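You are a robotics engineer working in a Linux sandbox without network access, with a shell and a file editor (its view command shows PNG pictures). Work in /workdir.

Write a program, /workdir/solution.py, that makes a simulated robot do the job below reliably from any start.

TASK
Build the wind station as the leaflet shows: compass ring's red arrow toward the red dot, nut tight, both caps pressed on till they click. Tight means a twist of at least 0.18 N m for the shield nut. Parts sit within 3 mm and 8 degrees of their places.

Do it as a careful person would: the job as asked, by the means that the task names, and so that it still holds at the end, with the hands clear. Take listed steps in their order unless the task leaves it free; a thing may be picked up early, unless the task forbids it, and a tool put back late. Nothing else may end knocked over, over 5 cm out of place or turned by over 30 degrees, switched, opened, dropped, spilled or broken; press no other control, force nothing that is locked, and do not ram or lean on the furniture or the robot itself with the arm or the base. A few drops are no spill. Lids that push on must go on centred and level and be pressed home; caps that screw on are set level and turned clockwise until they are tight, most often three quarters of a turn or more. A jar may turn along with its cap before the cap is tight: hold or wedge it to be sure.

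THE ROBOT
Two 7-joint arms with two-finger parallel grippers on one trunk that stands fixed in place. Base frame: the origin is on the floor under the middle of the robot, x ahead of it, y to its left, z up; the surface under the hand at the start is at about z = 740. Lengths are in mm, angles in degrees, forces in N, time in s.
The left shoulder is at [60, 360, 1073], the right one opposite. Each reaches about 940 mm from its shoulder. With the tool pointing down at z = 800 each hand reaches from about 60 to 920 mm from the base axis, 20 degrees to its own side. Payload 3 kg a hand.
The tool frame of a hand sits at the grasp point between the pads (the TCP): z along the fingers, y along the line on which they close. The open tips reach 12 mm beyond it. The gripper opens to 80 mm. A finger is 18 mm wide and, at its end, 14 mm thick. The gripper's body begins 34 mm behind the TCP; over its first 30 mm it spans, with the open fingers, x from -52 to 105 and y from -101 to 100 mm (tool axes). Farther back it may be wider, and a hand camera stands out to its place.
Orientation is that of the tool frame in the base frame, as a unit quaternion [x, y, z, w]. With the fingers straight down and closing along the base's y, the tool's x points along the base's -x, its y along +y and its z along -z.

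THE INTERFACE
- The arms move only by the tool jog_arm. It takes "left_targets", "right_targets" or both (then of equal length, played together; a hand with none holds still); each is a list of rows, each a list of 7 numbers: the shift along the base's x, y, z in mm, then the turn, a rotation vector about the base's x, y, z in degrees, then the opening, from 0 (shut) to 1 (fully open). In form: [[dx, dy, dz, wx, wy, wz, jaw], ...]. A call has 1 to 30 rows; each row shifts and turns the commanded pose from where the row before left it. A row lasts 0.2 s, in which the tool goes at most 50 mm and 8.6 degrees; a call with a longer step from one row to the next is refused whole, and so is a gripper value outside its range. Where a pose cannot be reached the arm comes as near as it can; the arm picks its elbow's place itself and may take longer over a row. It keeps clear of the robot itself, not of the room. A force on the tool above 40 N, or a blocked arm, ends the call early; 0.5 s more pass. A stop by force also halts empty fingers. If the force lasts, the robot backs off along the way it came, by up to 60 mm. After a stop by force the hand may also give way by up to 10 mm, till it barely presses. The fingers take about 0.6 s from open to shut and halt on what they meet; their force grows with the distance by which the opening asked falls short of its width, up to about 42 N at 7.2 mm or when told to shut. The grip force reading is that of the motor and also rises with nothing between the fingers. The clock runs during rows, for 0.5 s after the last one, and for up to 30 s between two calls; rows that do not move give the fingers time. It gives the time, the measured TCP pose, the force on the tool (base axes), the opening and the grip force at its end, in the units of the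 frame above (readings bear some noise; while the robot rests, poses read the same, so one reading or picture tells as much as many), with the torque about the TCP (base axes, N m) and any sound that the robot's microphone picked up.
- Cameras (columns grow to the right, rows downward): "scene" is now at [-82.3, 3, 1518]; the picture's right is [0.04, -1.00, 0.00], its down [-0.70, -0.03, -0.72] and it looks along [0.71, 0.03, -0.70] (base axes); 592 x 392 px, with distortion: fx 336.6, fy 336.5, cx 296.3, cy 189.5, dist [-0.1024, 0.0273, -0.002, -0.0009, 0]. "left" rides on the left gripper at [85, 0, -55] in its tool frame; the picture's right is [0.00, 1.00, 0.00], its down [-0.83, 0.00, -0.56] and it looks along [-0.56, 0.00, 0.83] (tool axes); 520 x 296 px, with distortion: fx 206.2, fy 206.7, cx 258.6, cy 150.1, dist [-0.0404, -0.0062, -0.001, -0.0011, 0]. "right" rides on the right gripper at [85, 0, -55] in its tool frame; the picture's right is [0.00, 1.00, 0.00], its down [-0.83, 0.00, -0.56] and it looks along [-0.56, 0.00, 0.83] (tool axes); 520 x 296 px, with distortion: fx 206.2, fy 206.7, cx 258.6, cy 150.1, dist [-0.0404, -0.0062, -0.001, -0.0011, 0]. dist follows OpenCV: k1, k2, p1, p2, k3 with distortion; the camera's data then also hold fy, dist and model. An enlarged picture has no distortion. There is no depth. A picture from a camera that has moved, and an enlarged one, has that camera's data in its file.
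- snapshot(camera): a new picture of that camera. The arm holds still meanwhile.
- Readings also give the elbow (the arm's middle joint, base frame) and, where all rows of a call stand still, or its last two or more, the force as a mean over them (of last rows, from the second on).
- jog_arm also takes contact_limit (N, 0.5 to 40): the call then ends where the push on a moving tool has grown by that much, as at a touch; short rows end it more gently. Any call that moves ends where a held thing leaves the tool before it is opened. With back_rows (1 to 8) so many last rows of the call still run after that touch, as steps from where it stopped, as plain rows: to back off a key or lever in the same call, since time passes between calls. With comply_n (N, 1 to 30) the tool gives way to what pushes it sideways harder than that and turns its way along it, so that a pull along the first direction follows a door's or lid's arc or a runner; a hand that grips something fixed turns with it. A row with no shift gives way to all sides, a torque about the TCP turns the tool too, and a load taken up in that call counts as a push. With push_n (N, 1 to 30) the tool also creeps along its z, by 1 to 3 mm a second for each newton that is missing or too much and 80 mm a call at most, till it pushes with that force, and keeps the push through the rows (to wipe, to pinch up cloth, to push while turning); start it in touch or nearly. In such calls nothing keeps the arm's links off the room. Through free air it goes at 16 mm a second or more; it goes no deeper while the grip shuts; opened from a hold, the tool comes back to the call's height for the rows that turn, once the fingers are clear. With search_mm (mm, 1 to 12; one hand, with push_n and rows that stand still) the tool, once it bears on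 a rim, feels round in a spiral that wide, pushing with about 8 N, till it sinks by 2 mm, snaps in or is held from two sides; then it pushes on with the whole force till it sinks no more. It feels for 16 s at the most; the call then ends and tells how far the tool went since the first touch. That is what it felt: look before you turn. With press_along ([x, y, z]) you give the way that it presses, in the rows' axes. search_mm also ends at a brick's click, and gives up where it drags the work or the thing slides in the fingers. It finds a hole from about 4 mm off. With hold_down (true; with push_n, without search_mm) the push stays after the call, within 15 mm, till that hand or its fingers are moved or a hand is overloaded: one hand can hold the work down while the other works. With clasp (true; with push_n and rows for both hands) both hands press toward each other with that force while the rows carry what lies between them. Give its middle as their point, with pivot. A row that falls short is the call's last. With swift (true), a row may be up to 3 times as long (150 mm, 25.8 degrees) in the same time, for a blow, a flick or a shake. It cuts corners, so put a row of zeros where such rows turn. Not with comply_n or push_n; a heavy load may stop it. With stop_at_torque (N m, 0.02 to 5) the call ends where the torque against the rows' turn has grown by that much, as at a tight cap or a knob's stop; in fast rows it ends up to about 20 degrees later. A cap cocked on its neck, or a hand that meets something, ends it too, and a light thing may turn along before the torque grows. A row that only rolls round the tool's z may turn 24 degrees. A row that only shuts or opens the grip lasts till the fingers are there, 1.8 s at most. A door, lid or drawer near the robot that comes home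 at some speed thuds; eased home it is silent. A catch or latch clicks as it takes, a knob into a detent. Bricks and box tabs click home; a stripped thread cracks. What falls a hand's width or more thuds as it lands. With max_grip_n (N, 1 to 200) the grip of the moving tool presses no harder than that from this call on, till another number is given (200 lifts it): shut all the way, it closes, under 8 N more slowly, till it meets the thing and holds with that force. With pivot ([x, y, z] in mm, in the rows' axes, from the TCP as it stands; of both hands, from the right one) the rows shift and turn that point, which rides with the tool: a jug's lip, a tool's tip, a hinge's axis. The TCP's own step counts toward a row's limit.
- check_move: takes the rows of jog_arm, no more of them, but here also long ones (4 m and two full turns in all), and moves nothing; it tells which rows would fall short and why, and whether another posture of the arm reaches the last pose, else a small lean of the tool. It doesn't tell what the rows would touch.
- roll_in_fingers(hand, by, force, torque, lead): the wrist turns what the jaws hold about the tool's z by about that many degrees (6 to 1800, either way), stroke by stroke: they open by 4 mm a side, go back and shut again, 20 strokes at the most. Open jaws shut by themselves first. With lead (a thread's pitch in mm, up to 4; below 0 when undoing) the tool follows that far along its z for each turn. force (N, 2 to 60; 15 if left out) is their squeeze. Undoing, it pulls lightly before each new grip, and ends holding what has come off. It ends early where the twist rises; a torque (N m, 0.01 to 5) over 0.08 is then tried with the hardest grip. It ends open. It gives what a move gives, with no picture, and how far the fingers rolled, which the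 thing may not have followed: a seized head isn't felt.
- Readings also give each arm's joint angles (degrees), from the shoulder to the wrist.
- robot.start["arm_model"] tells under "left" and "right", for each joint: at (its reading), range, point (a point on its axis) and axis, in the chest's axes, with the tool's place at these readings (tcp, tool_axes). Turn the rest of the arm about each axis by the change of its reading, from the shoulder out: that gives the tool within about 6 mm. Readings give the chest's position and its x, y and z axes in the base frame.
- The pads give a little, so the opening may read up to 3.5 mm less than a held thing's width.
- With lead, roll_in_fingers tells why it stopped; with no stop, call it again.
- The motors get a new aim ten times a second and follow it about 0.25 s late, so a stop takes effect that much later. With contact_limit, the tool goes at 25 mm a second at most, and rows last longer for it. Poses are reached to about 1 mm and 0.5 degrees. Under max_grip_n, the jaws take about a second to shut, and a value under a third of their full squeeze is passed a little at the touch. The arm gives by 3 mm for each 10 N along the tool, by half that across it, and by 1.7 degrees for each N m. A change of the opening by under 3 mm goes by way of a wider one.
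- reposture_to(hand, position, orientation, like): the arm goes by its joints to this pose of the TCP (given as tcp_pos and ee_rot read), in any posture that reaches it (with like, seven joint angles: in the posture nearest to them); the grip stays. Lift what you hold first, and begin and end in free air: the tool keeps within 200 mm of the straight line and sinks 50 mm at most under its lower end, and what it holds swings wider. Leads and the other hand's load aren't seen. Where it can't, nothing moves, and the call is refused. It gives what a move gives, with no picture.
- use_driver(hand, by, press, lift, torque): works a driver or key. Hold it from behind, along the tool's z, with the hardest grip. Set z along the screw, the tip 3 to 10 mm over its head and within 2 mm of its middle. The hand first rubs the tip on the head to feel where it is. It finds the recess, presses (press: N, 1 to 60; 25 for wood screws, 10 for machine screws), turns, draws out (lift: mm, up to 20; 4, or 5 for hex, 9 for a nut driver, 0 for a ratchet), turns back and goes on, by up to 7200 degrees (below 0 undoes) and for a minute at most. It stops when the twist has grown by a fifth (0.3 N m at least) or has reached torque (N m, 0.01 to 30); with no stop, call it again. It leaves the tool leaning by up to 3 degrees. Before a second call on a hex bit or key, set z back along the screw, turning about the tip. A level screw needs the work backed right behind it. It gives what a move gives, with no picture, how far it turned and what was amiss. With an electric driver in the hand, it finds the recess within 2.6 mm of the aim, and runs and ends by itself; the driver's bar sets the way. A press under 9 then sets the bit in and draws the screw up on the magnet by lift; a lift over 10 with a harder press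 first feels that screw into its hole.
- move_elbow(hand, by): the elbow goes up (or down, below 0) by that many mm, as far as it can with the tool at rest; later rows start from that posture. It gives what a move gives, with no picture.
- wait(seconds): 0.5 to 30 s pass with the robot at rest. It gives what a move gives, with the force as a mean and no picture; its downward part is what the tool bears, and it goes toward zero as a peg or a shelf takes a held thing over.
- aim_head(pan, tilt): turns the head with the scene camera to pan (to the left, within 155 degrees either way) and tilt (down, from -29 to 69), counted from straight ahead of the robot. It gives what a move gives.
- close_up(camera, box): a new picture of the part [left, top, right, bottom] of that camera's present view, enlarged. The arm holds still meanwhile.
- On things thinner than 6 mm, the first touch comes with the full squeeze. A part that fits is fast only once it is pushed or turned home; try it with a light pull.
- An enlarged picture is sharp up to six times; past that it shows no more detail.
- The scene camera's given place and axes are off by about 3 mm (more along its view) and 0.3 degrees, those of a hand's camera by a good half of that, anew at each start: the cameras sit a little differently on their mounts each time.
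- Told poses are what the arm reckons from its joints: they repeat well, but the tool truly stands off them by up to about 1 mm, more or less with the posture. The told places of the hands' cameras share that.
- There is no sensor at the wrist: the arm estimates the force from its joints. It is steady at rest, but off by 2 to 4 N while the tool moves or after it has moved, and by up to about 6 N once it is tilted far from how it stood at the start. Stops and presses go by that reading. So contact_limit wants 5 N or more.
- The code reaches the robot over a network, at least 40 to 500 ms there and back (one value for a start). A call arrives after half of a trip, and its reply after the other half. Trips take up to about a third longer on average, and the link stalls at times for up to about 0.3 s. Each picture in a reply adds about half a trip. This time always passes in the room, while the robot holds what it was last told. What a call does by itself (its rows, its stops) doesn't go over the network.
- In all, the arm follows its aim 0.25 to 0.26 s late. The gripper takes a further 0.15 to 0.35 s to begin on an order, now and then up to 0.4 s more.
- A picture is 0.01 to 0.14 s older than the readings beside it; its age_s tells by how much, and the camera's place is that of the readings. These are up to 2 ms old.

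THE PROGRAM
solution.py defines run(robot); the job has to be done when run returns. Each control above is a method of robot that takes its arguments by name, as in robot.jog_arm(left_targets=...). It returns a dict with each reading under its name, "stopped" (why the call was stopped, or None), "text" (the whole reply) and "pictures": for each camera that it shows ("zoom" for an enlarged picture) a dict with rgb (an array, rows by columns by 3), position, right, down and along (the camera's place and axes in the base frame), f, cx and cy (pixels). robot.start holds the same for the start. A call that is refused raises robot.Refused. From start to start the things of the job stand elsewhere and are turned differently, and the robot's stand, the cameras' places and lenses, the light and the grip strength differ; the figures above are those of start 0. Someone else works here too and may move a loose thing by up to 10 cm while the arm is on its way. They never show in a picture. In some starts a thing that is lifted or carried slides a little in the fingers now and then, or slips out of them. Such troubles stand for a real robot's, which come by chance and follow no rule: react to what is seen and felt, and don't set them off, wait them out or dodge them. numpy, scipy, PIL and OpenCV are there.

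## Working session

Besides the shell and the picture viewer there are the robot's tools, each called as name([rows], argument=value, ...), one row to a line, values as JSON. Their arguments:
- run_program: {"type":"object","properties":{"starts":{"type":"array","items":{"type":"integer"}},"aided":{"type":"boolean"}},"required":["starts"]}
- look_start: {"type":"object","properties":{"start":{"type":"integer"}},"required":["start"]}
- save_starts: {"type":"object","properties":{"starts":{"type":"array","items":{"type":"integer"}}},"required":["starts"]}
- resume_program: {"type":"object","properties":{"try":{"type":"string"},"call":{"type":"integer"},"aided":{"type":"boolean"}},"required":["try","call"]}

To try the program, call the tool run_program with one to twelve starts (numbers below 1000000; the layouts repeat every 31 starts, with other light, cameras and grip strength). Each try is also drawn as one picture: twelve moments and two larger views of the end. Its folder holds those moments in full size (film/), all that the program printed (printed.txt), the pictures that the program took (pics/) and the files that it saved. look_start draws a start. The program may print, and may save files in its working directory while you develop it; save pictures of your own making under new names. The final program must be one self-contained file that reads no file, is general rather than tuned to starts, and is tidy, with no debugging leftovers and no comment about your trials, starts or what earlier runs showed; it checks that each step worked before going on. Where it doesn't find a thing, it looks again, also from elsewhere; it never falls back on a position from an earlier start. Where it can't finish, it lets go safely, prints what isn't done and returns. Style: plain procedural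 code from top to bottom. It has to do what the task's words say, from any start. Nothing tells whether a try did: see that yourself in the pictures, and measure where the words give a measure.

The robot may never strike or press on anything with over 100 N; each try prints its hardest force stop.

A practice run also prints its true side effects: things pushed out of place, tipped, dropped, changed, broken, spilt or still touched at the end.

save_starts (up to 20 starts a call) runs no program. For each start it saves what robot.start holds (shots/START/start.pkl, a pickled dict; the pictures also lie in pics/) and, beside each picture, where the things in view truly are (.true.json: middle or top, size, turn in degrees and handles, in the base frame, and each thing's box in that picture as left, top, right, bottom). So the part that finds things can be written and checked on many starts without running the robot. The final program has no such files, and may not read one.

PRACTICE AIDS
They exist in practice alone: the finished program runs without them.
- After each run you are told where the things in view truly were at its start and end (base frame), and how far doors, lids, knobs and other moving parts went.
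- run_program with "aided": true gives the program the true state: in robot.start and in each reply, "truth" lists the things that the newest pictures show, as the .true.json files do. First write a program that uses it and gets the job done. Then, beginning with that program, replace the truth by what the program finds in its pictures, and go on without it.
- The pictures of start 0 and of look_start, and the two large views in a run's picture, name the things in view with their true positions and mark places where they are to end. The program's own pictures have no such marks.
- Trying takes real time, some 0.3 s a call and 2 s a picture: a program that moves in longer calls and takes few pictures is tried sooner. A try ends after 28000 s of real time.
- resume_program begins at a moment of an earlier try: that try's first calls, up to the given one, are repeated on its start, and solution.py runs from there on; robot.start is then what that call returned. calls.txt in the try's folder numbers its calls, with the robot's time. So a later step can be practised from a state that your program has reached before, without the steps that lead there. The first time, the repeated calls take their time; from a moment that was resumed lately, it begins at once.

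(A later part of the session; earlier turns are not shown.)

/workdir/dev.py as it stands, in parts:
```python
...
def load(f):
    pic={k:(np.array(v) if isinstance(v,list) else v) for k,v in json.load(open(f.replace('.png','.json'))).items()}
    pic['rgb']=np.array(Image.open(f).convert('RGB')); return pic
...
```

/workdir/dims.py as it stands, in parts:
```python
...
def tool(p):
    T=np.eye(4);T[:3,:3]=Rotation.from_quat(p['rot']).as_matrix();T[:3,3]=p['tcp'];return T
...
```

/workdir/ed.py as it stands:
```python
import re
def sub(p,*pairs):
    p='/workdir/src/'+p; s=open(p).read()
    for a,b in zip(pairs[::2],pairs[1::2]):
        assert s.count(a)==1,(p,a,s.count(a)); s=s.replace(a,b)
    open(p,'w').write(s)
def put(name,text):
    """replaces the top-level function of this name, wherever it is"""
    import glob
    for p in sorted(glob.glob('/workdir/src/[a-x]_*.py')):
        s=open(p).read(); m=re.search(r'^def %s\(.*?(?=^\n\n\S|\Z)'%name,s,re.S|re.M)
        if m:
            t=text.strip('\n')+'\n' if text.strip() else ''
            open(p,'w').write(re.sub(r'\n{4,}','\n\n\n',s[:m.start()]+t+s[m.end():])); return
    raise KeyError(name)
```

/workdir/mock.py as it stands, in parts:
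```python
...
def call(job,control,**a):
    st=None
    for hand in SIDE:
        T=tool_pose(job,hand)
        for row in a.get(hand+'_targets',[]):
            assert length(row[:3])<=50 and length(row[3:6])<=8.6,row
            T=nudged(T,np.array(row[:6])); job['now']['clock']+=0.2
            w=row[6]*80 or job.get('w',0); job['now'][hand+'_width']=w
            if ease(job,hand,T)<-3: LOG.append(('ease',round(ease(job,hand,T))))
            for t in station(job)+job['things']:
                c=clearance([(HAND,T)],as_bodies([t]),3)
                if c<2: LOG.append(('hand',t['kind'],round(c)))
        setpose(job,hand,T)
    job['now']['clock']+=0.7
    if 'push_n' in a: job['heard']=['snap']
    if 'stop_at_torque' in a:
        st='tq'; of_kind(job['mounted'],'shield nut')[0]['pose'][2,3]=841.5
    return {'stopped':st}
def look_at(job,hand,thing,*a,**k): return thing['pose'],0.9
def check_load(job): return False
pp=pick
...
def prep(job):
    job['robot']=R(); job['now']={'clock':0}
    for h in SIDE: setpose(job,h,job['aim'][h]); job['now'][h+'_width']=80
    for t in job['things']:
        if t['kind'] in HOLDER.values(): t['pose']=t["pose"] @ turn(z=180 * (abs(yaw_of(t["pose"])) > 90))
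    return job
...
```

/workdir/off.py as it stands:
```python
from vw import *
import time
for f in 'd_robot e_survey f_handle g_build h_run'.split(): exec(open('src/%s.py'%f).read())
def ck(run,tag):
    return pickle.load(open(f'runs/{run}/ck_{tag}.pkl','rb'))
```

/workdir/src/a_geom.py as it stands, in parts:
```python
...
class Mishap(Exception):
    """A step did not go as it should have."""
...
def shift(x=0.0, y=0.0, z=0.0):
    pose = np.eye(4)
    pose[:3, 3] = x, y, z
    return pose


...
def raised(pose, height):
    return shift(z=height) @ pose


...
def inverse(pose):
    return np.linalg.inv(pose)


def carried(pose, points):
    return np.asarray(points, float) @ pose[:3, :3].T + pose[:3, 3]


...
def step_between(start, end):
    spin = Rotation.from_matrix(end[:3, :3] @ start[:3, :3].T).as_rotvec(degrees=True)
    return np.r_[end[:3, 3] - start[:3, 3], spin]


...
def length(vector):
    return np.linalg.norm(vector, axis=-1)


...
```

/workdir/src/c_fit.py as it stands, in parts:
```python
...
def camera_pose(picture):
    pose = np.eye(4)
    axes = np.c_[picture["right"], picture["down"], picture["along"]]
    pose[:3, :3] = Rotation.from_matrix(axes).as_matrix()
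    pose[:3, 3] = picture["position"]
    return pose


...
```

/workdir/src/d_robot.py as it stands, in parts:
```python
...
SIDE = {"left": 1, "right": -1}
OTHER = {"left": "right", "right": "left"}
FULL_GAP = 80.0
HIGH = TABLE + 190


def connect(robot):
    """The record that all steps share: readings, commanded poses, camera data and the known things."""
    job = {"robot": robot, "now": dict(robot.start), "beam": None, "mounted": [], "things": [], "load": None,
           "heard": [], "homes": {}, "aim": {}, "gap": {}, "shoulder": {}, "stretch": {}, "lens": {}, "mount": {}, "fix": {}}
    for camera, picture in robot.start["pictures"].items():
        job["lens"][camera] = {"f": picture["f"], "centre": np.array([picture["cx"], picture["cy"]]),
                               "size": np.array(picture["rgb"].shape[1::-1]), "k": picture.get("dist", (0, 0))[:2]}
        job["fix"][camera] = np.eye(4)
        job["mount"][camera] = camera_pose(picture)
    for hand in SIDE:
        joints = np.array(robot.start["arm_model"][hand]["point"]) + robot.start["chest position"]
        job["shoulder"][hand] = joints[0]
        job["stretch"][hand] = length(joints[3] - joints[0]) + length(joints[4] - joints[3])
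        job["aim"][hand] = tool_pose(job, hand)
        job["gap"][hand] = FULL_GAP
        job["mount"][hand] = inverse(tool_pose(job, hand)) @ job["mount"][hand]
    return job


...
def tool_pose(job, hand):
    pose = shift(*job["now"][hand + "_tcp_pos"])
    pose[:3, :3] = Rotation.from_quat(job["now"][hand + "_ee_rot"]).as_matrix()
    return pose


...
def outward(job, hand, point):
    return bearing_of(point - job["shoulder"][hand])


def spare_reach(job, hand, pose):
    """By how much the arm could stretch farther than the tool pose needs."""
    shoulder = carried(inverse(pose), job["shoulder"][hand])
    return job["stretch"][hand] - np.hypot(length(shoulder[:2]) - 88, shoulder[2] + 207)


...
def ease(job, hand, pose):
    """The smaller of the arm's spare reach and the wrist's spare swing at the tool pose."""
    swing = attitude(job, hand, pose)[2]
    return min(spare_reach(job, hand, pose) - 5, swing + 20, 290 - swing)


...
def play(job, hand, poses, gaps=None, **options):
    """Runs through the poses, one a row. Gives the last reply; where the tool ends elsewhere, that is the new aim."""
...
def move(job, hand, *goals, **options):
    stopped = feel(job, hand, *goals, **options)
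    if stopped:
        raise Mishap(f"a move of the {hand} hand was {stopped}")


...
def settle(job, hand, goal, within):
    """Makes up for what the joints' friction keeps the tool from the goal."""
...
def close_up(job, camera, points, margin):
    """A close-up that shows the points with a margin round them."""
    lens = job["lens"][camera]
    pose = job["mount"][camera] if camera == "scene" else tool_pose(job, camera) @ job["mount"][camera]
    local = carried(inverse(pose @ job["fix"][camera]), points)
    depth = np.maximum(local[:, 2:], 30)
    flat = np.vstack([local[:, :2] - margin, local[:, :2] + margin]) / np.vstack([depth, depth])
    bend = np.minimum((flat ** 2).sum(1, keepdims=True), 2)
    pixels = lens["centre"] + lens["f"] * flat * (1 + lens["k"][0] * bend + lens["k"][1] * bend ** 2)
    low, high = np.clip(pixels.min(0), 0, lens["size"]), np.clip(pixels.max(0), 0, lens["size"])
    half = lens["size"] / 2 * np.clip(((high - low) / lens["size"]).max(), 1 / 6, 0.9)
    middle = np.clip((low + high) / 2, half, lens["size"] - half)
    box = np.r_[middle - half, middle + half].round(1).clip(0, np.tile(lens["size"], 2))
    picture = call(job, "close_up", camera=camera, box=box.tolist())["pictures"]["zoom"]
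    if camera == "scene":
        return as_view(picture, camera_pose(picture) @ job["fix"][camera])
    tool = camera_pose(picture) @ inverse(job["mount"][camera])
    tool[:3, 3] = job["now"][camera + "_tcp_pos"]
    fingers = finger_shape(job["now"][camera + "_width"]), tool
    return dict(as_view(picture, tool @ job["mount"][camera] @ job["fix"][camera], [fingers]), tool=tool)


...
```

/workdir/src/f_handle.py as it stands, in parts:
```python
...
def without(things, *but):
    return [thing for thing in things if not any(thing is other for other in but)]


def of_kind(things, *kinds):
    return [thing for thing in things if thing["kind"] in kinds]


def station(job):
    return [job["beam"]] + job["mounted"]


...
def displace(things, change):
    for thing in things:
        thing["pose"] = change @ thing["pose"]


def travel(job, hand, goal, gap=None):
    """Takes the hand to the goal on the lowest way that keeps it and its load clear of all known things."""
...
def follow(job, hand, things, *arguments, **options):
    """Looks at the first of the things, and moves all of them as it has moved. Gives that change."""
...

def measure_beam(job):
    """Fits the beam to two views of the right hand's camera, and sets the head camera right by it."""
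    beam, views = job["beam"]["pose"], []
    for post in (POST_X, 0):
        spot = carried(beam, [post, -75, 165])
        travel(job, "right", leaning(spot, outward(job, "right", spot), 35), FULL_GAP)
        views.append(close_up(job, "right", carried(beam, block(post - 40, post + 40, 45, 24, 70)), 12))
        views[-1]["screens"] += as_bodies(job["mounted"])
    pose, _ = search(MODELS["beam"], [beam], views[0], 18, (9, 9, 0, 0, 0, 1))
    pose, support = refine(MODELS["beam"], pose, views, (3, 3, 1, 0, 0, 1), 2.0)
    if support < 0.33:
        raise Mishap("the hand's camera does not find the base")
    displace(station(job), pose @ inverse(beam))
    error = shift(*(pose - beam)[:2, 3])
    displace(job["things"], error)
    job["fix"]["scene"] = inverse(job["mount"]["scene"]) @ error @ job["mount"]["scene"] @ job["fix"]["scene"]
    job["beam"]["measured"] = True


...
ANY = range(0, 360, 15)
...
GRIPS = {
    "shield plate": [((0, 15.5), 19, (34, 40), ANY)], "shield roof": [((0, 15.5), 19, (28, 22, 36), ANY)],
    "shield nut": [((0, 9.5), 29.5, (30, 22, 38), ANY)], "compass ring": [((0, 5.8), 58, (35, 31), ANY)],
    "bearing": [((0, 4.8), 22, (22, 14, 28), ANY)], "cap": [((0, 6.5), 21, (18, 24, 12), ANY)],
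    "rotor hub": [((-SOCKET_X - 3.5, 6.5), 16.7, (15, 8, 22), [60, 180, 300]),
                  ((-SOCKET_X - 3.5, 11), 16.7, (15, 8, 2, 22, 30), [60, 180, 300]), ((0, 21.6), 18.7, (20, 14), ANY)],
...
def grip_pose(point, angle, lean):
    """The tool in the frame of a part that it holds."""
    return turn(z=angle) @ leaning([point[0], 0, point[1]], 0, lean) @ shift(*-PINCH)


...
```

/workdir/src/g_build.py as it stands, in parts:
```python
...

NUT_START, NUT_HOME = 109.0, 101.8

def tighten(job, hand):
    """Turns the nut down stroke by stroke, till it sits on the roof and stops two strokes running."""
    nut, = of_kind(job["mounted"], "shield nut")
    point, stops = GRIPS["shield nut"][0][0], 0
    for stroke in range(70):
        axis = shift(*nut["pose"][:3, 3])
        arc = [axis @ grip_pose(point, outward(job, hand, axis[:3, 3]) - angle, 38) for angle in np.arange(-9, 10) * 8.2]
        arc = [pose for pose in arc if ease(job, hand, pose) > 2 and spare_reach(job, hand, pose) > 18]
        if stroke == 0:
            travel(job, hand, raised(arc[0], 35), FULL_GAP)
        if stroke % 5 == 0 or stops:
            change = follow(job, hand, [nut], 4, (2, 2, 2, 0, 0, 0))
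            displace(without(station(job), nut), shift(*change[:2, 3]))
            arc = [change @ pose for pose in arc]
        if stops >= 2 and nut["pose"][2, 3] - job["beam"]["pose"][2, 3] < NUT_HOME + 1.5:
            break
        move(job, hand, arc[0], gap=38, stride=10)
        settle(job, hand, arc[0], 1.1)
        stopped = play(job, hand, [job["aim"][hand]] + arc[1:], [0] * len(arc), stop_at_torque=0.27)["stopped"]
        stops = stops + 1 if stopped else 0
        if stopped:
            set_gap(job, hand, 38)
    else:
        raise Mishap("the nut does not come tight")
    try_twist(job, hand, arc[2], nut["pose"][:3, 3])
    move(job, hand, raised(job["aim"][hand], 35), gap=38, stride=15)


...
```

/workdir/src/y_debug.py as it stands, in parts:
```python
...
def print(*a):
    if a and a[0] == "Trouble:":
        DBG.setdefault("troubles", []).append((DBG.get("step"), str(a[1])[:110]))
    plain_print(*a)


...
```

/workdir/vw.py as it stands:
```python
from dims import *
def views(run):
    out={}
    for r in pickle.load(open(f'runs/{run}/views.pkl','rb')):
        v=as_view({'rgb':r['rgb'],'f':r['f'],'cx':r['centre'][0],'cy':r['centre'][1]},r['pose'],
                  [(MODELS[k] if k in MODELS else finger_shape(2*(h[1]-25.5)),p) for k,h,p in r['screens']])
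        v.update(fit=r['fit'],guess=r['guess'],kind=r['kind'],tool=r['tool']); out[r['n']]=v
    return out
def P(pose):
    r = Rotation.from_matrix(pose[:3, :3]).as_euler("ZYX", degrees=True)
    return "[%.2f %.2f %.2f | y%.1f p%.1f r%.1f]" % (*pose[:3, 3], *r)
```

```bash
cd /workdir && grep -a "^RES" runs/016_start11/printed.txt; grep -a "FIT" runs/016_start11/printed.txt | cut -c1-60
```

```text
RES open z 841.34 Tz 0.01 lag 0.01 g 0 []
RES   0.28 0.23 0.09 -0.05 -0.13 0.06 0.1 0.16 -0.15 -0.05 -0.09 0.01 -0.04 0.18 | 37.8 37.8 37.8 37.8 37.8 37.8 37.8 37.8 37.8 37.8 37.8 37.8 37.8 37.8
RES open z 841.61 Tz 0.02 lag 0.28 g 0 []
RES   0.13 0.21 0.13 0.02 -0.12 -0.17 0.01 0.05 0.13 0.11 0.05 -0.01 0.0 0.06 | 37.8 37.8 37.8 37.8 37.8 37.8 37.8 37.8 37.8 37.8 37.8 37.8 37.8 37.8
RES g10 z 841.19 Tz 0.05 lag 0.44 g 11 []
RES   0.19 0.17 0.0 -0.16 -0.04 0.07 0.0 0.1 0.06 0.24 0.17 0.21 -0.04 0.02 | 29.5 29.5 29.5 29.5 29.2 29.2 28.4 28.4 28.8 29.2 29.5 29.5 29.5 29.5
RES g15 z 841.53 Tz 0.11 lag 0.49 g 14 []
RES   0.26 0.26 0.16 0.16 0.29 0.1 -0.19 -0.08 0.12 0.23 0.23 0.03 0.18 0.14 | 29.5 29.5 29.5 29.5 29.2 29.2 28.4 28.4 28.4 28.8 29.2 29.5 29.5 29.5
RES g22 z 841.40 Tz 0.18 lag 0.27 g 21 []
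RES   0.27 0.15 0.2 0.36 0.22 0.02 0.01 0.11 0.28 0.27 0.29 0.17 0.23 0.0 | 29.2 29.2 29.5 29.2 29.2 28.8 28.4 28.1 28.1 28.4 28.8 29.2 29.2 29.2
RES g22 z 841.38 Tz 0.20 lag 0.43 g 21 []
RES   0.34 0.37 0.16 0.33 0.16 0.03 0.19 0.18 0.03 0.42 0.34 0.36 0.03 0.16 | 28.8 29.2 29.2 29.5 29.2 29.2 28.8 28.4 28.1 28.4 28.4 29.2 29.2 29.2
RES full z 841.63 Tz 0.45 lag -0.28 g 40 []
RES   0.66 0.84 0.63 0.76 0.69 0.68 0.49 0.48 0.3 0.38 0.29 0.35 0.02 0.3 | 28.1 28.1 28.1 28.1 28.1 28.4 28.4 28.8 29.2 29.2 28.8 28.8 28.4 28.1
RES full z 841.07 Tz 0.51 lag 0.20 g 40 []
RES   0.36 0.28 0.12 0.35 0.36 0.8 0.6 0.86 0.85 0.6 0.33 0.56 0.3 0.35 | 28.8 28.8 28.4 28.1 27.7 27.7 28.1 28.1 28.4 28.4 28.8 29.2 29.2 28.8
RES open z 841.31 Tz 0.03 lag -0.08 g 0 []
RES   0.25 0.3 0.23 0.02 0.17 0.2 0.08 0.02 -0.12 -0.17 -0.09 0.04 0.03 -0.1 | 37.8 37.8 37.8 37.8 37.8 37.8 37.8 37.8 37.8 37.8 37.8 37.8 37.8 37.8
RES back open z 841.43 Tz 0.02 lag -0.05 g 0 []
RES   -0.1 -0.05 0.03 -0.04 -0.02 0.08 0.14 -0.21 -0.1 0.14 -0.04 0.08 0.07 0.06 | 37.8 37.8 37.8 37.8 37.8 37.8 37.8 37.8 37.8 37.8 37.8 37.8 37.8 37.8
RES back full z 841.35 Tz -0.32 lag -0.18 g 40 []
RES   -0.46 -0.46 -0.38 -0.21 -0.03 0.03 -0.53 -0.57 -0.49 -0.26 -0.26 -0.29 -0.39 -0.41 | 29.2 29.2 29.2 28.8 28.4 28.1 28.1 28.1 28.1 28.1 28.1 28.1 28.1 28.1
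RES full z 841.37 Tz 0.62 lag -0.32 g 40 []
RES   0.68 0.77 0.88 0.69 0.68 0.92 0.88 0.79 0.56 0.54 0.53 0.43 0.25 0.25 | 27.7 27.7 27.7 27.7 28.1 28.1 28.1 28.1 28.4 28.8 29.2 29.2 28.8 28.8
RES full z 841.45 Tz 0.44 lag -0.02 g 40 []
RES   0.47 0.2 0.2 0.42 0.27 -0.13 0.74 0.79 0.71 0.49 0.57 0.57 0.38 0.32 | 29.2 29.2 29.2 28.8 28.4 28.1 28.1 27.7 28.4 28.4 28.8 29.2 29.2 29.2
   FIT 1 shield nut 0.68 [829.13 -33.29 841.34 | y29.6 p0.0 
   FIT 2 shield nut 0.72 [829.18 -33.03 841.61 | y29.6 p0.0 
   FIT 3 shield nut 0.75 [829.20 -33.22 841.19 | y29.6 p0.0 
   FIT 4 shield nut 0.70 [829.19 -33.11 841.53 | y29.6 p0.0 
   FIT 5 shield nut 0.69 [829.11 -33.21 841.40 | y29.6 p0.0 
   FIT 6 shield nut 0.73 [828.92 -33.04 841.38 | y29.6 p0.0 
   FIT 7 shield nut 0.68 [829.13 -33.02 841.63 | y29.6 p0.0 
   FIT 8 shield nut 0.70 [829.09 -33.21 841.07 | y29.6 p0.0 
   FIT 9 shield nut 0.76 [828.96 -33.03 841.31 | y29.6 p0.0 
   FIT 10 shield nut 0.74 [829.13 -33.21 841.43 | y29.6 p0.0
   FIT 11 shield nut 0.72 [829.06 -33.40 841.35 | y29.6 p0.0
   FIT 12 shield nut 0.70 [829.13 -33.53 841.37 | y29.6 p0.0
   FIT 13 shield nut 0.67 [829.04 -33.44 841.45 | y29.6 p0.0
```

```bash
cd /workdir && for r in 014_start{0,1,3,7} 015_start{4,5,10,11}; do echo == $r; grep -a -m1 -A14 "PLAN.*compass" runs/$r/printed.txt | grep -a "PLAN\|FIT.*compass\| g[1-9][0-9] " | head -n 4 | sed 's/ q\[.*//; s/F\[.*T\[[^]]*\]//; s/ d=.*//'; done; echo; grep -a -A5 "PLAN" runs/015_start4/printed.txt | grep -a "PLAN\| g[1-9][0-9] " | sed 's/.*\] w/w/; s/ q\[.*//; s/ \[.*//' | tr '\n' ' '
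```

```text
== 014_start0
PLAN right compass ring [627.58 -186.12 756.16 | y-119.8 p-35.0 r-180.0] [826.15 -170.96 793.44 | y14.6 p-35.0 r180.0]
   FIT 38 compass ring 0.92 [626.89 -185.75 740.27 | y45.3 p0.0 r0.0]
  448.1 r jog [627.0, -184.8, 756.0]  w57.1 g42
  449.8 r jog [627.0, -184.9, 782.0]  w57.1 g42
== 014_start1
PLAN right compass ring [630.43 -179.77 756.16 | y-128.2 p-35.0 r-180.0] [816.56 -176.75 792.78 | y14.5 p-35.0 r180.0]
   FIT 37 compass ring 0.93 [628.81 -179.57 739.71 | y36.3 p0.0 r0.0]
  571.1 r jog [629.0, -179.5, 755.9]  w57.4 g23
  572.7 r jog [628.8, -179.3, 781.7]  w57.4 g23
== 014_start3
PLAN right compass ring [613.36 -181.78 756.16 | y-129.5 p-35.0 r180.0] [829.17 -164.70 793.82 | y14.6 p-35.0 r180.0]
   FIT 36 compass ring 0.91 [616.08 -182.30 739.87 | y35.6 p0.0 r0.0]
  405.5 r jog [616.8, -182.2, 756.4]  w57.0 g31
  407.4 r jog [616.1, -181.5, 781.8]  w57.0 g31
== 014_start7
PLAN right compass ring [623.99 -196.85 756.16 | y-140.9 p-35.0 r180.0] [826.55 -170.55 793.25 | y15.0 p-35.0 r180.0]
   FIT 35 compass ring 0.89 [627.86 -198.04 739.49 | y24.2 p0.0 r0.0]
  417.7 r jog [628.3, -197.7, 755.7]  w57.0 g44
  419.5 r jog [628.0, -197.6, 781.8]  w57.0 g44
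== 015_start4
PLAN right compass ring 6.9 [639.49 -197.93 756.16 | y-126.7 p-35.0 r-180.0] [828.16 -167.40 793.51 | y14.7 p-35.0 r180.0]
   FIT 43 compass ring 0.91 [642.63 -198.16 740.11 | y38.3 p0.0 r0.0]
  464.1 r jog [643.2, -197.5, 756.6]  w57.2 g36
  466.0 r jog [642.9, -197.0, 782.6]  w57.2 g36
== 015_start5
PLAN right compass ring 7.4 [631.32 -175.02 756.16 | y-57.9 p-35.0 r180.0] [828.43 -168.50 793.01 | y89.6 p-35.0 r180.0]
   FIT 47 compass ring 0.95 [634.35 -175.53 740.24 | y31.9 p0.0 r0.0]
  511.4 r jog [633.8, -174.7, 755.9]  w52.5 g39
  513.0 r wai [633.8, -174.7, 756.0]  w52.5 g39
== 015_start10
PLAN right compass ring 7.5 [610.71 -171.05 756.16 | y-43.1 p-35.0 r180.0] [828.14 -169.02 793.12 | y89.6 p-35.0 r180.0]
   FIT 43 compass ring 0.92 [613.99 -168.99 739.97 | y46.5 p0.0 r0.0]
  409.8 r jog [613.7, -169.3, 756.2]  w52.5 g31
  410.9 r wai [613.7, -169.3, 756.2]  w52.5 g31
== 015_start11
PLAN right compass ring 7.4 [617.65 -173.04 756.16 | y-62.8 p-35.0 r180.0] [827.95 -168.79 793.55 | y89.6 p-35.0 r180.0]
   FIT 43 compass ring 0.93 [616.02 -173.65 739.94 | y27.2 p0.0 r0.0]
  425.5 r jog [615.9, -173.9, 755.6]  w52.6 g40
  426.7 r wai [615.9, -173.9, 755.6]  w52.6 g40

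PLAN right shield plate 8.0 w17.5 g36 w17.5 g36 PLAN right shield plate 8.0 w17.5 g36 w17.5 g36 PLAN right shield plate 8.0 w18.0 g36 w18.0 g36 PLAN right shield roof 8.0 w17.5 g36 w17.5 g36 PLAN right shield nut 7.9 w28.2 g36 PLAN right compass ring 6.9 w57.2 g36 w57.2 g36 PLAN right bearing 7.4 w20.8 g36 w20.8 g36 PLAN left bearing 8.0 w20.5 g36 PLAN left rotor hub 6.3 w16.8 g35 w16.8 g37 PLAN right vane hub 7.2 w17.5 g36 PLAN right cap 7.8 w20.0 g36 w20.0 g36 PLAN left cap 8.0 w20.0 g36 PLAN left scoop 7.3 w12.0 g36 w12.0 g36 PLAN left scoop 7.3 w12.0 g36 w12.0 g36 PLAN left scoop 7.3 w12.0 g36 w12.0 g36 PLAN right tail 7.4 w12.0 g36 w12.0 g36 PLAN right pointer 7.4 w12.0 g36 w12.0 g36 
```

```bash
cd /workdir && ls runs/015_start4/pics | wc -l; ls runs/015_start4/pics | sed -n '20,24p'; cat > d19.py <<'E'
from off import *
import json,glob
V=pickle.load(open('runs/015_start4/views.pkl','rb')); job=ck('015_start4','end')
J=[json.load(open(f)) for f in sorted(glob.glob('runs/015_start4/pics/*.json')) if 'true' not in f]
out={'left':[],'right':[]}
for v in V:
    m=[j for j in J if abs(j['f']-v['f'])<.05 and abs(j['cx']-v['centre'][0])<.06 and abs(j['cy']-v['centre'][1])<.06]
    if len(m)!=1 or v['tool'] is None: continue
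    C=camera_pose(m[0])
    h=min(SIDE,key=lambda h:length(step_between(v['tool']@job['mount'][h],C)[3:]))
    out[h].append(np.r_[(C-v['tool']@job['mount'][h])[:3,3],v['tool'][:3,:3].ravel()])
for h,o in out.items():
    o=np.array(o)
    if not len(o): continue
    A=np.vstack([np.c_[np.eye(3),r.reshape(3,3)] for r in o[:,3:]]); b=o[:,:3].ravel()
    x=np.linalg.lstsq(A,b,rcond=None)[0]; r=length((A@x-b).reshape(-1,3))
    print(h,len(o),x.round(2),np.sort(r).round(2)[[len(r)//2,-5,-4,-3,-2,-1]])
E
python3 d19.py; grep -a "^STEP\|PART\|search_mm\|>>" runs/015_start4/printed.txt | grep -av "torque\|mean" | sed 's/ F\[.*q\[[^]]*\]//' | cut -c1-110 | tr '\n' ' ' | sed 's/STEP/\n/g'
```

```text
226
014_zoom.png
015_zoom.json
015_zoom.png
018_zoom.json
018_zoom.png
left 41 [-1.07  0.11  0.65 -0.96  0.05  0.84] [0.34 0.56 0.66 0.75 0.88 0.9 ]
right 77 [-0.01  0.11 -0.63 -0.24 -0.05 -0.31] [0.28 0.7  0.85 0.99 0.99 1.4 ]

 1 mount ['right', 'shield plate'] PART [-0.2, 0.5, -0.1, 0.1, 0.1, 0.3] 
 2 mount ['right', 'shield plate'] PART [-0.0, -0.0, 0.3, -0.1, -0.3, -0.2] 
 3 mount ['right', 'shield plate'] PART [0.4, -0.3, 0.6, -0.2, -0.1, 0.2] 
 4 mount ['right', 'shield roof'] PART [-0.1, -0.3, -0.2, -0.1, 0.1, -0.1] 
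 5 mount ['right', 'shield nut'] PART [0.5, 0.0, -0.7, 0.1, -0.1, -0.2] 
 6 tighten ['right'] 
 7 mount ['right', 'compass ring'] PART [0.5, -0.1, 0.4, -0.2, -0.3, 0.2] 
 8 mount ['right', 'bearing'] PART [-0.2, -0.1, 0.3, 0.1, -0.1, 0.0] 
 9 mount ['left', 'bearing'] PART [0.1, 0.2, 0.5, -0.1, 0.2, -0.2] 
 10 mount ['left', 'rotor hub'] PART [0.1, -0.1, 0.2, -0.3, -0.3, -0.3] 
 11 mount ['right', 'vane hub'] PART [0.1, 0.1, -0.2, 0.0, -0.0, -0.0] 
 12 mount ['right', 'cap'] PART [0.0, 0.2, 0.2, -0.2, 0.1, 0.1]         >> heard: snap 
 13 mount ['left', 'cap'] PART [-0.4, 0.3, -0.3, 0.0, 0.1, 0.2]         >> heard: snap 
 14 mount ['left', 'scoop'] PART [0.1, -0.6, 0.8, -0.0, 0.1, -0.1] 
 15 mount ['left', 'scoop'] PART [-0.0, -0.2, 0.7, 0.1, 0.2, -0.5] 
 16 mount ['left', 'scoop'] PART [-0.1, -0.6, 0.4, -0.2, -0.0, -0.1] 
 17 return_rack ['left', 'scoop rack'] 
 18 align_hub ['left', 'scoop', 0, 120] 
 19 mount ['right', 'tail'] PART [-0.0, 0.0, 0.6, 0.2, 0.2, 0.0] 
 20 mount ['right', 'pointer'] PART [-0.4, 0.4, 0.2, 0.2, 0.1, 0.3] 
 21 return_rack ['right', 'vane rack'] 
 22 align_hub ['right', 'pointer', 180, 360] 
```

View /workdir/runs/015_start4/film.png

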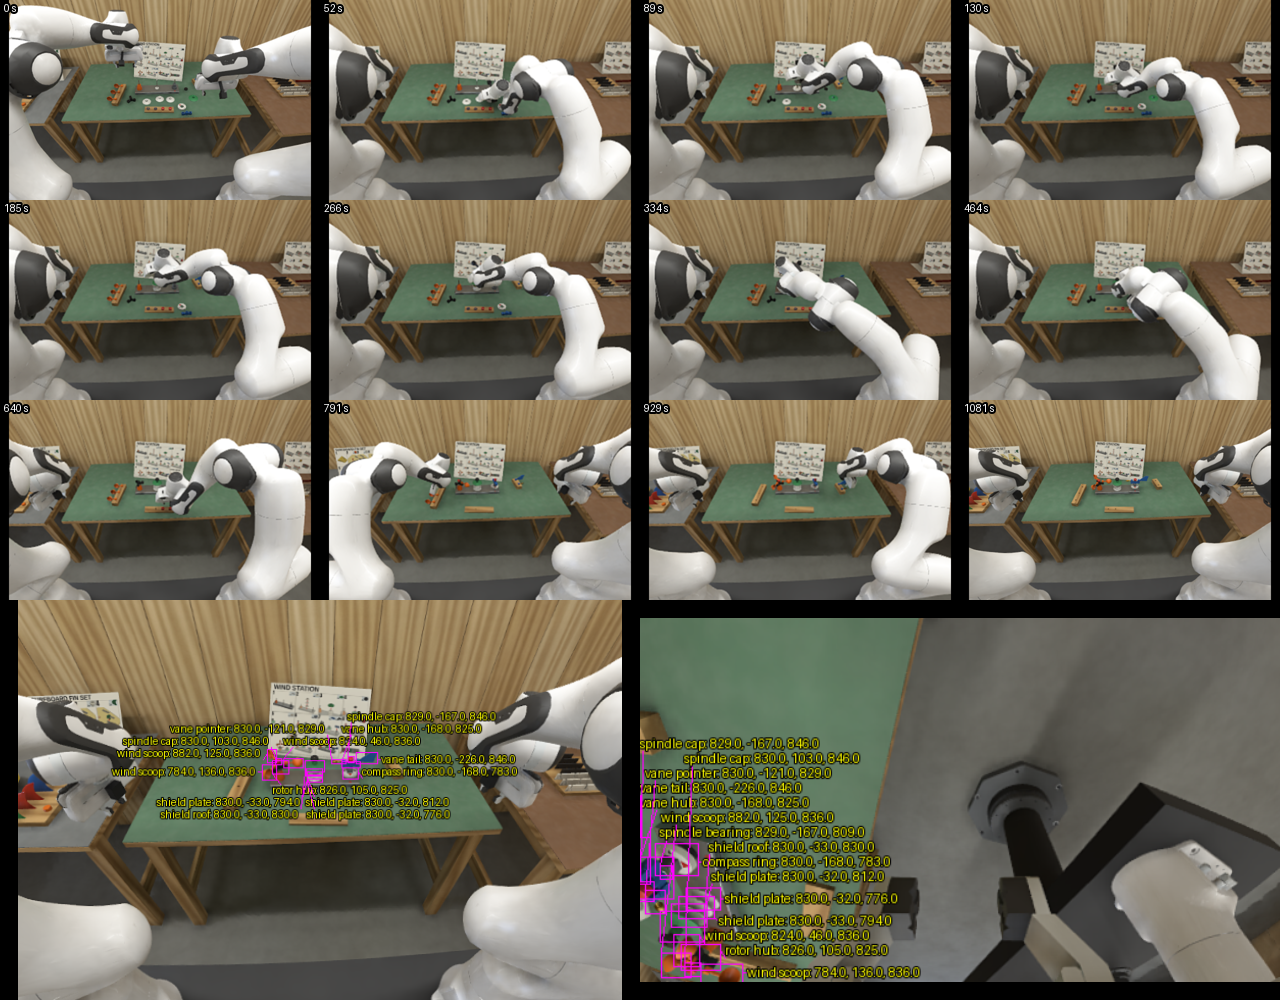

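```bash
cd /workdir && for s in 5 10 11; do sed "s/015_start4/015_start$s/g; s/print(h,len(o),x.round(2),/print(h,len(o),(x[3:]+job['mount'][h][:3,3]).round(2),/" d19.py > /tmp/d.py; PYTHONPATH=. python3 /tmp/d.py; done
python3 - <<'E'
from ed import *
put('try_twist','')
put('tighten','''
def stands_fast(job, hand, arc):
    """Turns the nut in short steps. Tells whether it bore the twist, so that its corners forced the fingers apart."""
    idle, widths, twists = job["now"][hand + "_wrist_torque"][2], [], []
    for pose in arc:
        reply = play(job, hand, [pose], [0], max_grip_n=28)
        widths.append(reply[hand + "_width"])
        twists.append(reply[hand + "_wrist_torque"][2] - idle)
    return max(widths - np.minimum.accumulate(widths)) > 0.65 and max(twists) > NUT_TWIST


def tighten(job, hand):
    """Turns the nut down stroke by stroke, till it sits on the roof and has stood fast twice."""
    nut, = of_kind(job["mounted"], "shield nut")
    point, fast = GRIPS["shield nut"][0][0], 0
    for stroke in range(70):
        axis = nut["pose"][:3, 3]
        arc = [shift(*axis) @ grip_pose(point, outward(job, hand, axis) - 8.2 * step, 38) for step in range(-9, 10)]
        arc = [pose for pose in arc if ease(job, hand, pose) > 2 and spare_reach(job, hand, pose) > 18]
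        if stroke == 0:
            travel(job, hand, raised(arc[0], 35), FULL_GAP)
        if stroke % 5 == 0 or fast:
            change = follow(job, hand, [nut], 4, (2, 2, 2, 0, 0, 0))
            displace(without(station(job), nut), shift(*change[:2, 3]))
            arc = [change @ pose for pose in arc]
        to_go = nut["pose"][2, 3] - job["beam"]["pose"][2, 3] - NUT_HOME
        if fast == 2:
            break
        move(job, hand, arc[0], gap=38, stride=10)
        settle(job, hand, arc[0], 1.1)
        arc[0] = job["aim"][hand]
        if to_go < 1.2 or stroke > 45 or fast:
            fast += stands_fast(job, hand, arc)
        else:
            play(job, hand, arc, [0] * len(arc))
    move(job, hand, raised(job["aim"][hand], 35), gap=38, stride=15, max_grip_n=200)
    if fast < 2 or to_go > 2.5:
        raise Mishap("the nut does not come tight on the roof")
    measure_beam(job)
''')
sub('g_build.py','NUT_START, NUT_HOME = 109.0, 101.8','NUT_START, NUT_HOME, NUT_TWIST = 109.0, 101.5, 0.18')
sub('f_handle.py','''    displace(station(job), pose @ inverse(beam))
    error = shift(*(pose - beam)[:2, 3])
    displace(job["things"], error)
    job["fix"]["scene"] = inverse(job["mount"]["scene"]) @ error @ job["mount"]["scene"] @ job["fix"]["scene"]
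    job["beam"]["measured"] = True
''','''    displace(station(job), pose @ inverse(beam))
    return shift(*(pose - beam)[:2, 3])
''','''        measure_beam(job)
''','''        error = measure_beam(job)
        displace(job["things"], error)
        job["fix"]["scene"] = inverse(job["mount"]["scene"]) @ error @ job["mount"]["scene"] @ job["fix"]["scene"]
        job["beam"]["measured"] = True
''',"camera, and sets the head camera right by it.","camera. Gives the shift that this made.",
'''"compass ring": [((0, 5.8), 58, (35, 31), ANY)],
''','''
    "compass ring": [((0, 5.8), 58, (35, 31), range(150, 226, 15)), ((0, 5.8), 58, (35, 31), ANY)],
''')
s=open('src/f_handle.py').read().replace(', \n',',\n'); open('src/f_handle.py','w').write(s)
sub('d_robot.py','''        job["mount"][hand] = inverse(tool_pose(job, hand)) @ job["mount"][hand]
''','''        job["bias"][hand] = shift(*carried(tool_pose(job, hand), CAMERA_AT) - job["mount"][hand][:3, 3])
        job["mount"][hand] = inverse(tool_pose(job, hand)) @ job["bias"][hand] @ job["mount"][hand]
''','''    tool = camera_pose(picture) @ inverse(job["mount"][camera])
    tool[:3, 3] = job["now"][camera + "_tcp_pos"]
''','''    tool = job["bias"][camera] @ camera_pose(picture) @ inverse(job["mount"][camera])
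''','''"lens": {}, "mount": {}, "fix": {}}''','''"lens": {}, "mount": {},
           "bias": {}, "fix": {}}''','''FULL_GAP = 80.0
''','''FULL_GAP = 80.0
CAMERA_AT = (85.0, 0.0, -55.0)
''')
E
sed -i "s/    if 'stop_at_torque' in a:/    if a.get('max_grip_n')==28:/; s/        st='tq'; of_kind/        of_kind/; s/    return {'stopped':st}/    return {'stopped':st,'right_width':28+np.random.rand()*1.3,'right_wrist_torque':[0,0,.4]}/; s/job\['now'\]={'clock':0}/job['now']={'clock':0,'right_wrist_torque':[0,0,0]}/; s/^def check_load(job): return False/def check_load(job): return False\ndef measure_beam(job): pass/" mock.py; python3 mock.py 4 5 10 11; python3 build.py e0.py
```

```text
4 817 s cpu 7 plate r8/34; plate r8/34; plate r8/34;  roof r8/28; d nut r8/30;  ring r7/35; aring r7/22; aring l8/22; r hub l6/8; e hub r7/20; cap r8/18; cap l8/18; scoop (slide, [-30.0, 5.0, -0.0]) l7/21; scoop l7/21; scoop l7/21; tail (slide, [-59.0, -11.0, -0.0]) r7/21; inter r7/21
5 775 s cpu 6 plate r8/34; plate r8/34; plate r8/34;  roof r8/28; d nut r8/30;  ring r7/35; aring r8/22; aring l8/22; r hub l7/15; e hub r7/20; cap r8/18; cap l8/18; scoop l8/21; scoop l8/21; scoop l8/21; tail r5/32; inter r8/21
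10 814 s cpu 7 plate r8/34; plate r8/34; plate r8/34;  roof r8/28; d nut r8/30;  ring r7/35; aring r8/22; aring l8/22; r hub l5/8; e hub r7/20; cap r8/18; cap l8/18; scoop (slide, [-30.0, -5.0, -0.0]) l6/21; scoop l7/21; scoop l7/21; tail (slide, [-45.0, -0.0, -0.0]) r7/21; inter r7/21
11 774 s cpu 8 plate r8/34; plate r8/34; plate r8/34;  roof r8/28; d nut r8/30;  ring r7/35; aring r8/22; aring l8/22; r hub l7/15; e hub r7/20; cap r8/18; cap l8/18; scoop l7/15; scoop l7/15; scoop l7/21; tail r7/21; inter r8/21
1525 linesTraceback (most recent call last):
  File "/tmp/d.py", line 1, in <module>
    from off import *
  File "/workdir/off.py", line 1, in <module>
    from vw import *
  File "/workdir/vw.py", line 1, in <module>
    from dims import *
  File "/workdir/dims.py", line 1, in <module>
    from dev import *
  File "/workdir/dev.py", line 1, in <module>
    import numpy as np, cv2, json, pickle, glob
ModuleNotFoundError: No module named 'cv2'
Traceback (most recent call last):
  File "/tmp/d.py", line 1, in <module>
    from off import *
  File "/workdir/off.py", line 1, in <module>
    from vw import *
  File "/workdir/vw.py", line 1, in <module>
    from dims import *
  File "/workdir/dims.py", line 1, in <module>
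    from dev import *
  File "/workdir/dev.py", line 1, in <module>
    import numpy as np, cv2, json, pickle, glob
ModuleNotFoundError: No module named 'cv2'
Traceback (most recent call last):
  File "/tmp/d.py", line 1, in <module>
    from off import *
  File "/workdir/off.py", line 1, in <module>
    from vw import *
  File "/workdir/vw.py", line 1, in <module>
    from dims import *
  File "/workdir/dims.py", line 1, in <module>
    from dev import *
  File "/workdir/dev.py", line 1, in <module>
    import numpy as np, cv2, json, pickle, glob
ModuleNotFoundError: No module named 'cv2'
```

```bash
cd /workdir && for s in 5 10 11; do sed "s/015_start4/015_start$s/g; s/print(h,len(o),x.round(2),/print(h,len(o),(x[3:]+job['mount'][h][:3,3]).round(2),/" d19.py > d20.py; python3 d20.py; done
```

```text
Traceback (most recent call last):
  File "/workdir/d20.py", line 17, in <module>
    print(h,len(o),(x[3:]+job['mount'][h][:3,3]).round(2),np.sort(r).round(2)[[len(r)//2,-5,-4,-3,-2,-1]])
                                                          ~~~~~~~~~~~~~~~~~~~^^^^^^^^^^^^^^^^^^^^^^^^^^^^
IndexError: index -5 is out of bounds for axis 0 with size 1
Traceback (most recent call last):
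  File "/workdir/d20.py", line 17, in <module>
    print(h,len(o),(x[3:]+job['mount'][h][:3,3]).round(2),np.sort(r).round(2)[[len(r)//2,-5,-4,-3,-2,-1]])
                                                          ~~~~~~~~~~~~~~~~~~~^^^^^^^^^^^^^^^^^^^^^^^^^^^^
IndexError: index -5 is out of bounds for axis 0 with size 1
Traceback (most recent call last):
  File "/workdir/d20.py", line 17, in <module>
    print(h,len(o),(x[3:]+job['mount'][h][:3,3]).round(2),np.sort(r).round(2)[[len(r)//2,-5,-4,-3,-2,-1]])
                                                          ~~~~~~~~~~~~~~~~~~~^^^^^^^^^^^^^^^^^^^^^^^^^^^^
IndexError: index -5 is out of bounds for axis 0 with size 1
```

```bash
cd /workdir && sed -i 's/if not len(o): continue/if len(o)<6: continue/' d19.py && for s in 5 10 11; do sed "s/015_start4/015_start$s/g; s/print(h,len(o),x.round(2),/print(h,len(o),(x[3:]+job['mount'][h][:3,3]).round(2),/" d19.py > d20.py; python3 d20.py; done; grep -n "def tighten\|def stands_fast\|CAMERA_AT" solution.py
```

```text
right 46 [ 85.13   0.22 -55.39] [0.32 0.59 0.59 0.6  0.61 0.87]
right 42 [ 85.62  -0.11 -55.87] [0.24 0.46 0.51 0.51 0.56 0.86]
right 42 [ 85.01   0.21 -54.88] [0.33 0.48 0.48 0.48 0.48 0.52]
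438:CAMERA_AT = (85.0, 0.0, -55.0)
458:        job["bias"][hand] = shift(*carried(tool_pose(job, hand), CAMERA_AT) - job["mount"][hand][:3, 3])
1077:def stands_fast(job, hand, arc):
1087:def tighten(job, hand):
```

run_program(starts=[2,5,6,8,9,10,11,31,32,34,7,35], aided=true)

```text
start 2: the program ran to its end; ended at 971 s after 491 calls; force stops 0; side effects: none; picture: runs/017_start2/film.png
truly, at the start (base frame, mm): spindle bearing middle [622.0, 71.0, 753.0], turned -84.0 degrees; spindle bearing middle [628.0, 21.0, 753.0], turned -84.0 degrees; rotor hub middle [673.0, 156.0, 752.0], turned -75.0 degrees; wind scoop middle [637.0, 278.0, 775.0], turned 105.0 degrees; wind scoop middle [709.0, 298.0, 775.0], turned 105.0 degrees; wind scoop middle [781.0, 318.0, 775.0], turned 105.0 degrees; compass ring middle [638.0, -157.0, 745.0], turned -82.0 degrees; vane hub middle [619.0, -336.0, 752.0], turned -120.0 degrees; vane tail middle [962.0, -385.0, 785.0], turned -93.0 degrees; vane pointer middle [903.0, -370.0, 768.0], turned -93.0 degrees; shield plate middle [725.0, 48.0, 751.0], turned -92.0 degrees; shield plate middle [730.0, -40.0, 751.0], turned -95.0 degrees; shield plate middle [733.0, -175.0, 751.0], turned -85.0 degrees; shield roof middle [807.0, -294.0, 751.0], turned -89.0 degrees; spindle cap middle [633.0, -29.0, 758.0], turned -84.0 degrees; spindle cap middle [638.0, -79.0, 758.0], turned -84.0 degrees
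truly, at the end (base frame, mm): spindle bearing middle [829.0, 102.0, 809.0], turned -83.0 degrees; spindle bearing middle [829.0, -168.0, 809.0], turned -119.0 degrees; rotor hub middle [834.0, 104.0, 825.0], turned 31.0 degrees; wind scoop middle [881.0, 125.0, 836.0], turned 31.0 degrees; wind scoop middle [783.0, 135.0, 836.0], turned 151.0 degrees; wind scoop middle [823.0, 45.0, 836.0], turned -89.0 degrees; compass ring middle [829.0, -168.0, 783.0], turned 90.0 degrees; vane hub middle [829.0, -168.0, 825.0], turned -90.0 degrees; vane tail middle [829.0, -227.0, 846.0], turned -90.0 degrees; vane pointer middle [830.0, -122.0, 829.0], turned 90.0 degrees; shield plate middle [829.0, -33.0, 812.0], turned -108.0 degrees; shield plate middle [829.0, -33.0, 794.0], turned -96.0 degrees; shield plate middle [829.0, -33.0, 776.0], turned -91.0 degrees; shield roof middle [829.0, -33.0, 830.0], turned -58.0 degrees; spindle cap middle [829.0, 102.0, 846.0], turned -69.0 degrees; spindle cap middle [829.0, -168.0, 846.0], turned -54.0 degrees
T end clock 971.0





































































































































































































































































































































































































































































































































































































































































































































































































































































































































































































































































































































































































































































































































































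






















































































































































































































































































































































































































































































































































































































































































































































































































































































































































































































 TROUBLES [(4, 'the shield roof is not where it was'), (8, 'a move of the right hand was stopped in row 2 (right hand): the held thing left the tool; the commanded pose i')] step 22

start 5: the program ran to its end; ended at 1164 s after 472 calls; force stops 0; side effects: none; picture: runs/017_start5/film.png
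truly, at the start (base frame, mm): spindle bearing middle [602.0, 63.0, 753.0], turned -87.0 degrees; spindle bearing middle [605.0, 13.0, 753.0], turned -87.0 degrees; rotor hub middle [634.0, 148.0, 752.0], turned -108.0 degrees; wind scoop middle [755.0, 371.0, 775.0], turned 61.0 degrees; wind scoop middle [820.0, 334.0, 775.0], turned 61.0 degrees; wind scoop middle [886.0, 298.0, 775.0], turned 61.0 degrees; compass ring middle [634.0, -175.0, 745.0], turned -58.0 degrees; vane hub middle [647.0, -318.0, 752.0], turned -73.0 degrees; vane tail middle [923.0, -357.0, 785.0], turned -53.0 degrees; vane pointer middle [868.0, -383.0, 768.0], turned -53.0 degrees; shield plate middle [725.0, 113.0, 751.0], turned -85.0 degrees; shield plate middle [716.0, -13.0, 751.0], turned -109.0 degrees; shield plate middle [727.0, -158.0, 751.0], turned -89.0 degrees; shield roof middle [759.0, -272.0, 751.0], turned -65.0 degrees; spindle cap middle [607.0, -37.0, 758.0], turned -87.0 degrees; spindle cap middle [609.0, -87.0, 758.0], turned -87.0 degrees
truly, at the end (base frame, mm): spindle bearing middle [828.0, 100.0, 809.0], turned -70.0 degrees; spindle bearing middle [828.0, -170.0, 809.0], turned -126.0 degrees; rotor hub middle [832.0, 103.0, 825.0], turned 29.0 degrees; wind scoop middle [881.0, 122.0, 836.0], turned 29.0 degrees; wind scoop middle [783.0, 135.0, 836.0], turned 149.0 degrees; wind scoop middle [821.0, 44.0, 836.0], turned -91.0 degrees; compass ring middle [827.0, -170.0, 783.0], turned 90.0 degrees; vane hub middle [828.0, -170.0, 825.0], turned -91.0 degrees; vane tail middle [827.0, -228.0, 846.0], turned -91.0 degrees; vane pointer middle [829.0, -123.0, 829.0], turned 89.0 degrees; shield plate middle [828.0, -35.0, 812.0], turned -100.0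 degrees; shield plate middle [828.0, -34.0, 794.0], turned -125.0 degrees; shield plate middle [828.0, -35.0, 776.0], turned -90.0 degrees; shield roof middle [828.0, -34.0, 830.0], turned -65.0 degrees; spindle cap middle [828.0, 101.0, 846.0], turned -72.0 degrees; spindle cap middle [827.0, -169.0, 846.0], turned -72.0 degrees
 end clock 1164.1

































































































































































































































































































































































































































































































































































































































































































































































































































































































































































































































































































































































































































































































































































































































































































































































































































































































































































































































































































































































































































































































































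


























































































































































































































































 TROUBLES [(4, 'the fingers missed the shield roof'), (11, 'a move of the right hand was stopped in row 12 (right hand): the held thing left the tool; the commanded pose ')] step 22

start 6: the program ran to its end; ended at 981 s after 478 calls; force stops 0; side effects: none; picture: runs/017_start6/film.png
truly, at the start (base frame, mm): spindle bearing middle [628.0, 76.0, 753.0], turned -87.0 degrees; spindle bearing middle [630.0, 26.0, 753.0], turned -87.0 degrees; rotor hub middle [709.0, 172.0, 752.0], turned -91.0 degrees; wind scoop middle [683.0, 363.0, 775.0], turned 56.0 degrees; wind scoop middle [745.0, 320.0, 775.0], turned 56.0 degrees; wind scoop middle [806.0, 278.0, 775.0], turned 56.0 degrees; compass ring middle [647.0, -209.0, 745.0], turned -85.0 degrees; vane hub middle [601.0, -323.0, 752.0], turned -60.0 degrees; vane tail middle [916.0, -288.0, 785.0], turned -80.0 degrees; vane pointer middle [855.0, -286.0, 768.0], turned -80.0 degrees; shield plate middle [713.0, 69.0, 751.0], turned -82.0 degrees; shield plate middle [710.0, -46.0, 751.0], turned -87.0 degrees; shield plate middle [724.0, -148.0, 751.0], turned -86.0 degrees; shield roof middle [757.0, -258.0, 751.0], turned -88.0 degrees; spindle cap middle [633.0, -24.0, 758.0], turned -87.0 degrees; spindle cap middle [635.0, -73.0, 758.0], turned -87.0 degrees
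truly, at the end (base frame, mm): spindle bearing middle [829.0, 102.0, 809.0], turned -84.0 degrees; spindle bearing middle [828.0, -168.0, 809.0], turned -125.0 degrees; rotor hub middle [833.0, 104.0, 825.0], turned 31.0 degrees; wind scoop middle [881.0, 125.0, 836.0], turned 31.0 degrees; wind scoop middle [783.0, 135.0, 836.0], turned 151.0 degrees; wind scoop middle [823.0, 45.0, 836.0], turned -89.0 degrees; compass ring middle [828.0, -168.0, 783.0], turned 90.0 degrees; vane hub middle [828.0, -169.0, 825.0], turned -91.0 degrees; vane tail middle [828.0, -227.0, 846.0], turned -91.0 degrees; vane pointer middle [830.0, -122.0, 829.0], turned 89.0 degrees; shield plate middle [828.0, -33.0, 812.0], turned -97.0 degrees; shield plate middle [828.0, -33.0, 794.0], turned -88.0 degrees; shield plate middle [828.0, -33.0, 776.0], turned -87.0 degrees; shield roof middle [828.0, -33.0, 830.0], turned -68.0 degrees; spindle cap middle [829.0, 102.0, 846.0], turned -73.0 degrees; spindle cap middle [828.0, -168.0, 846.0], turned -42.0 degrees
[0.7, 0.8, 1.8] T[-0.1, 0.13, 0.0] w31.8 g0 q[-38, -11, 19, 145, 5, 45, -132] {'seconds': 0.5} 
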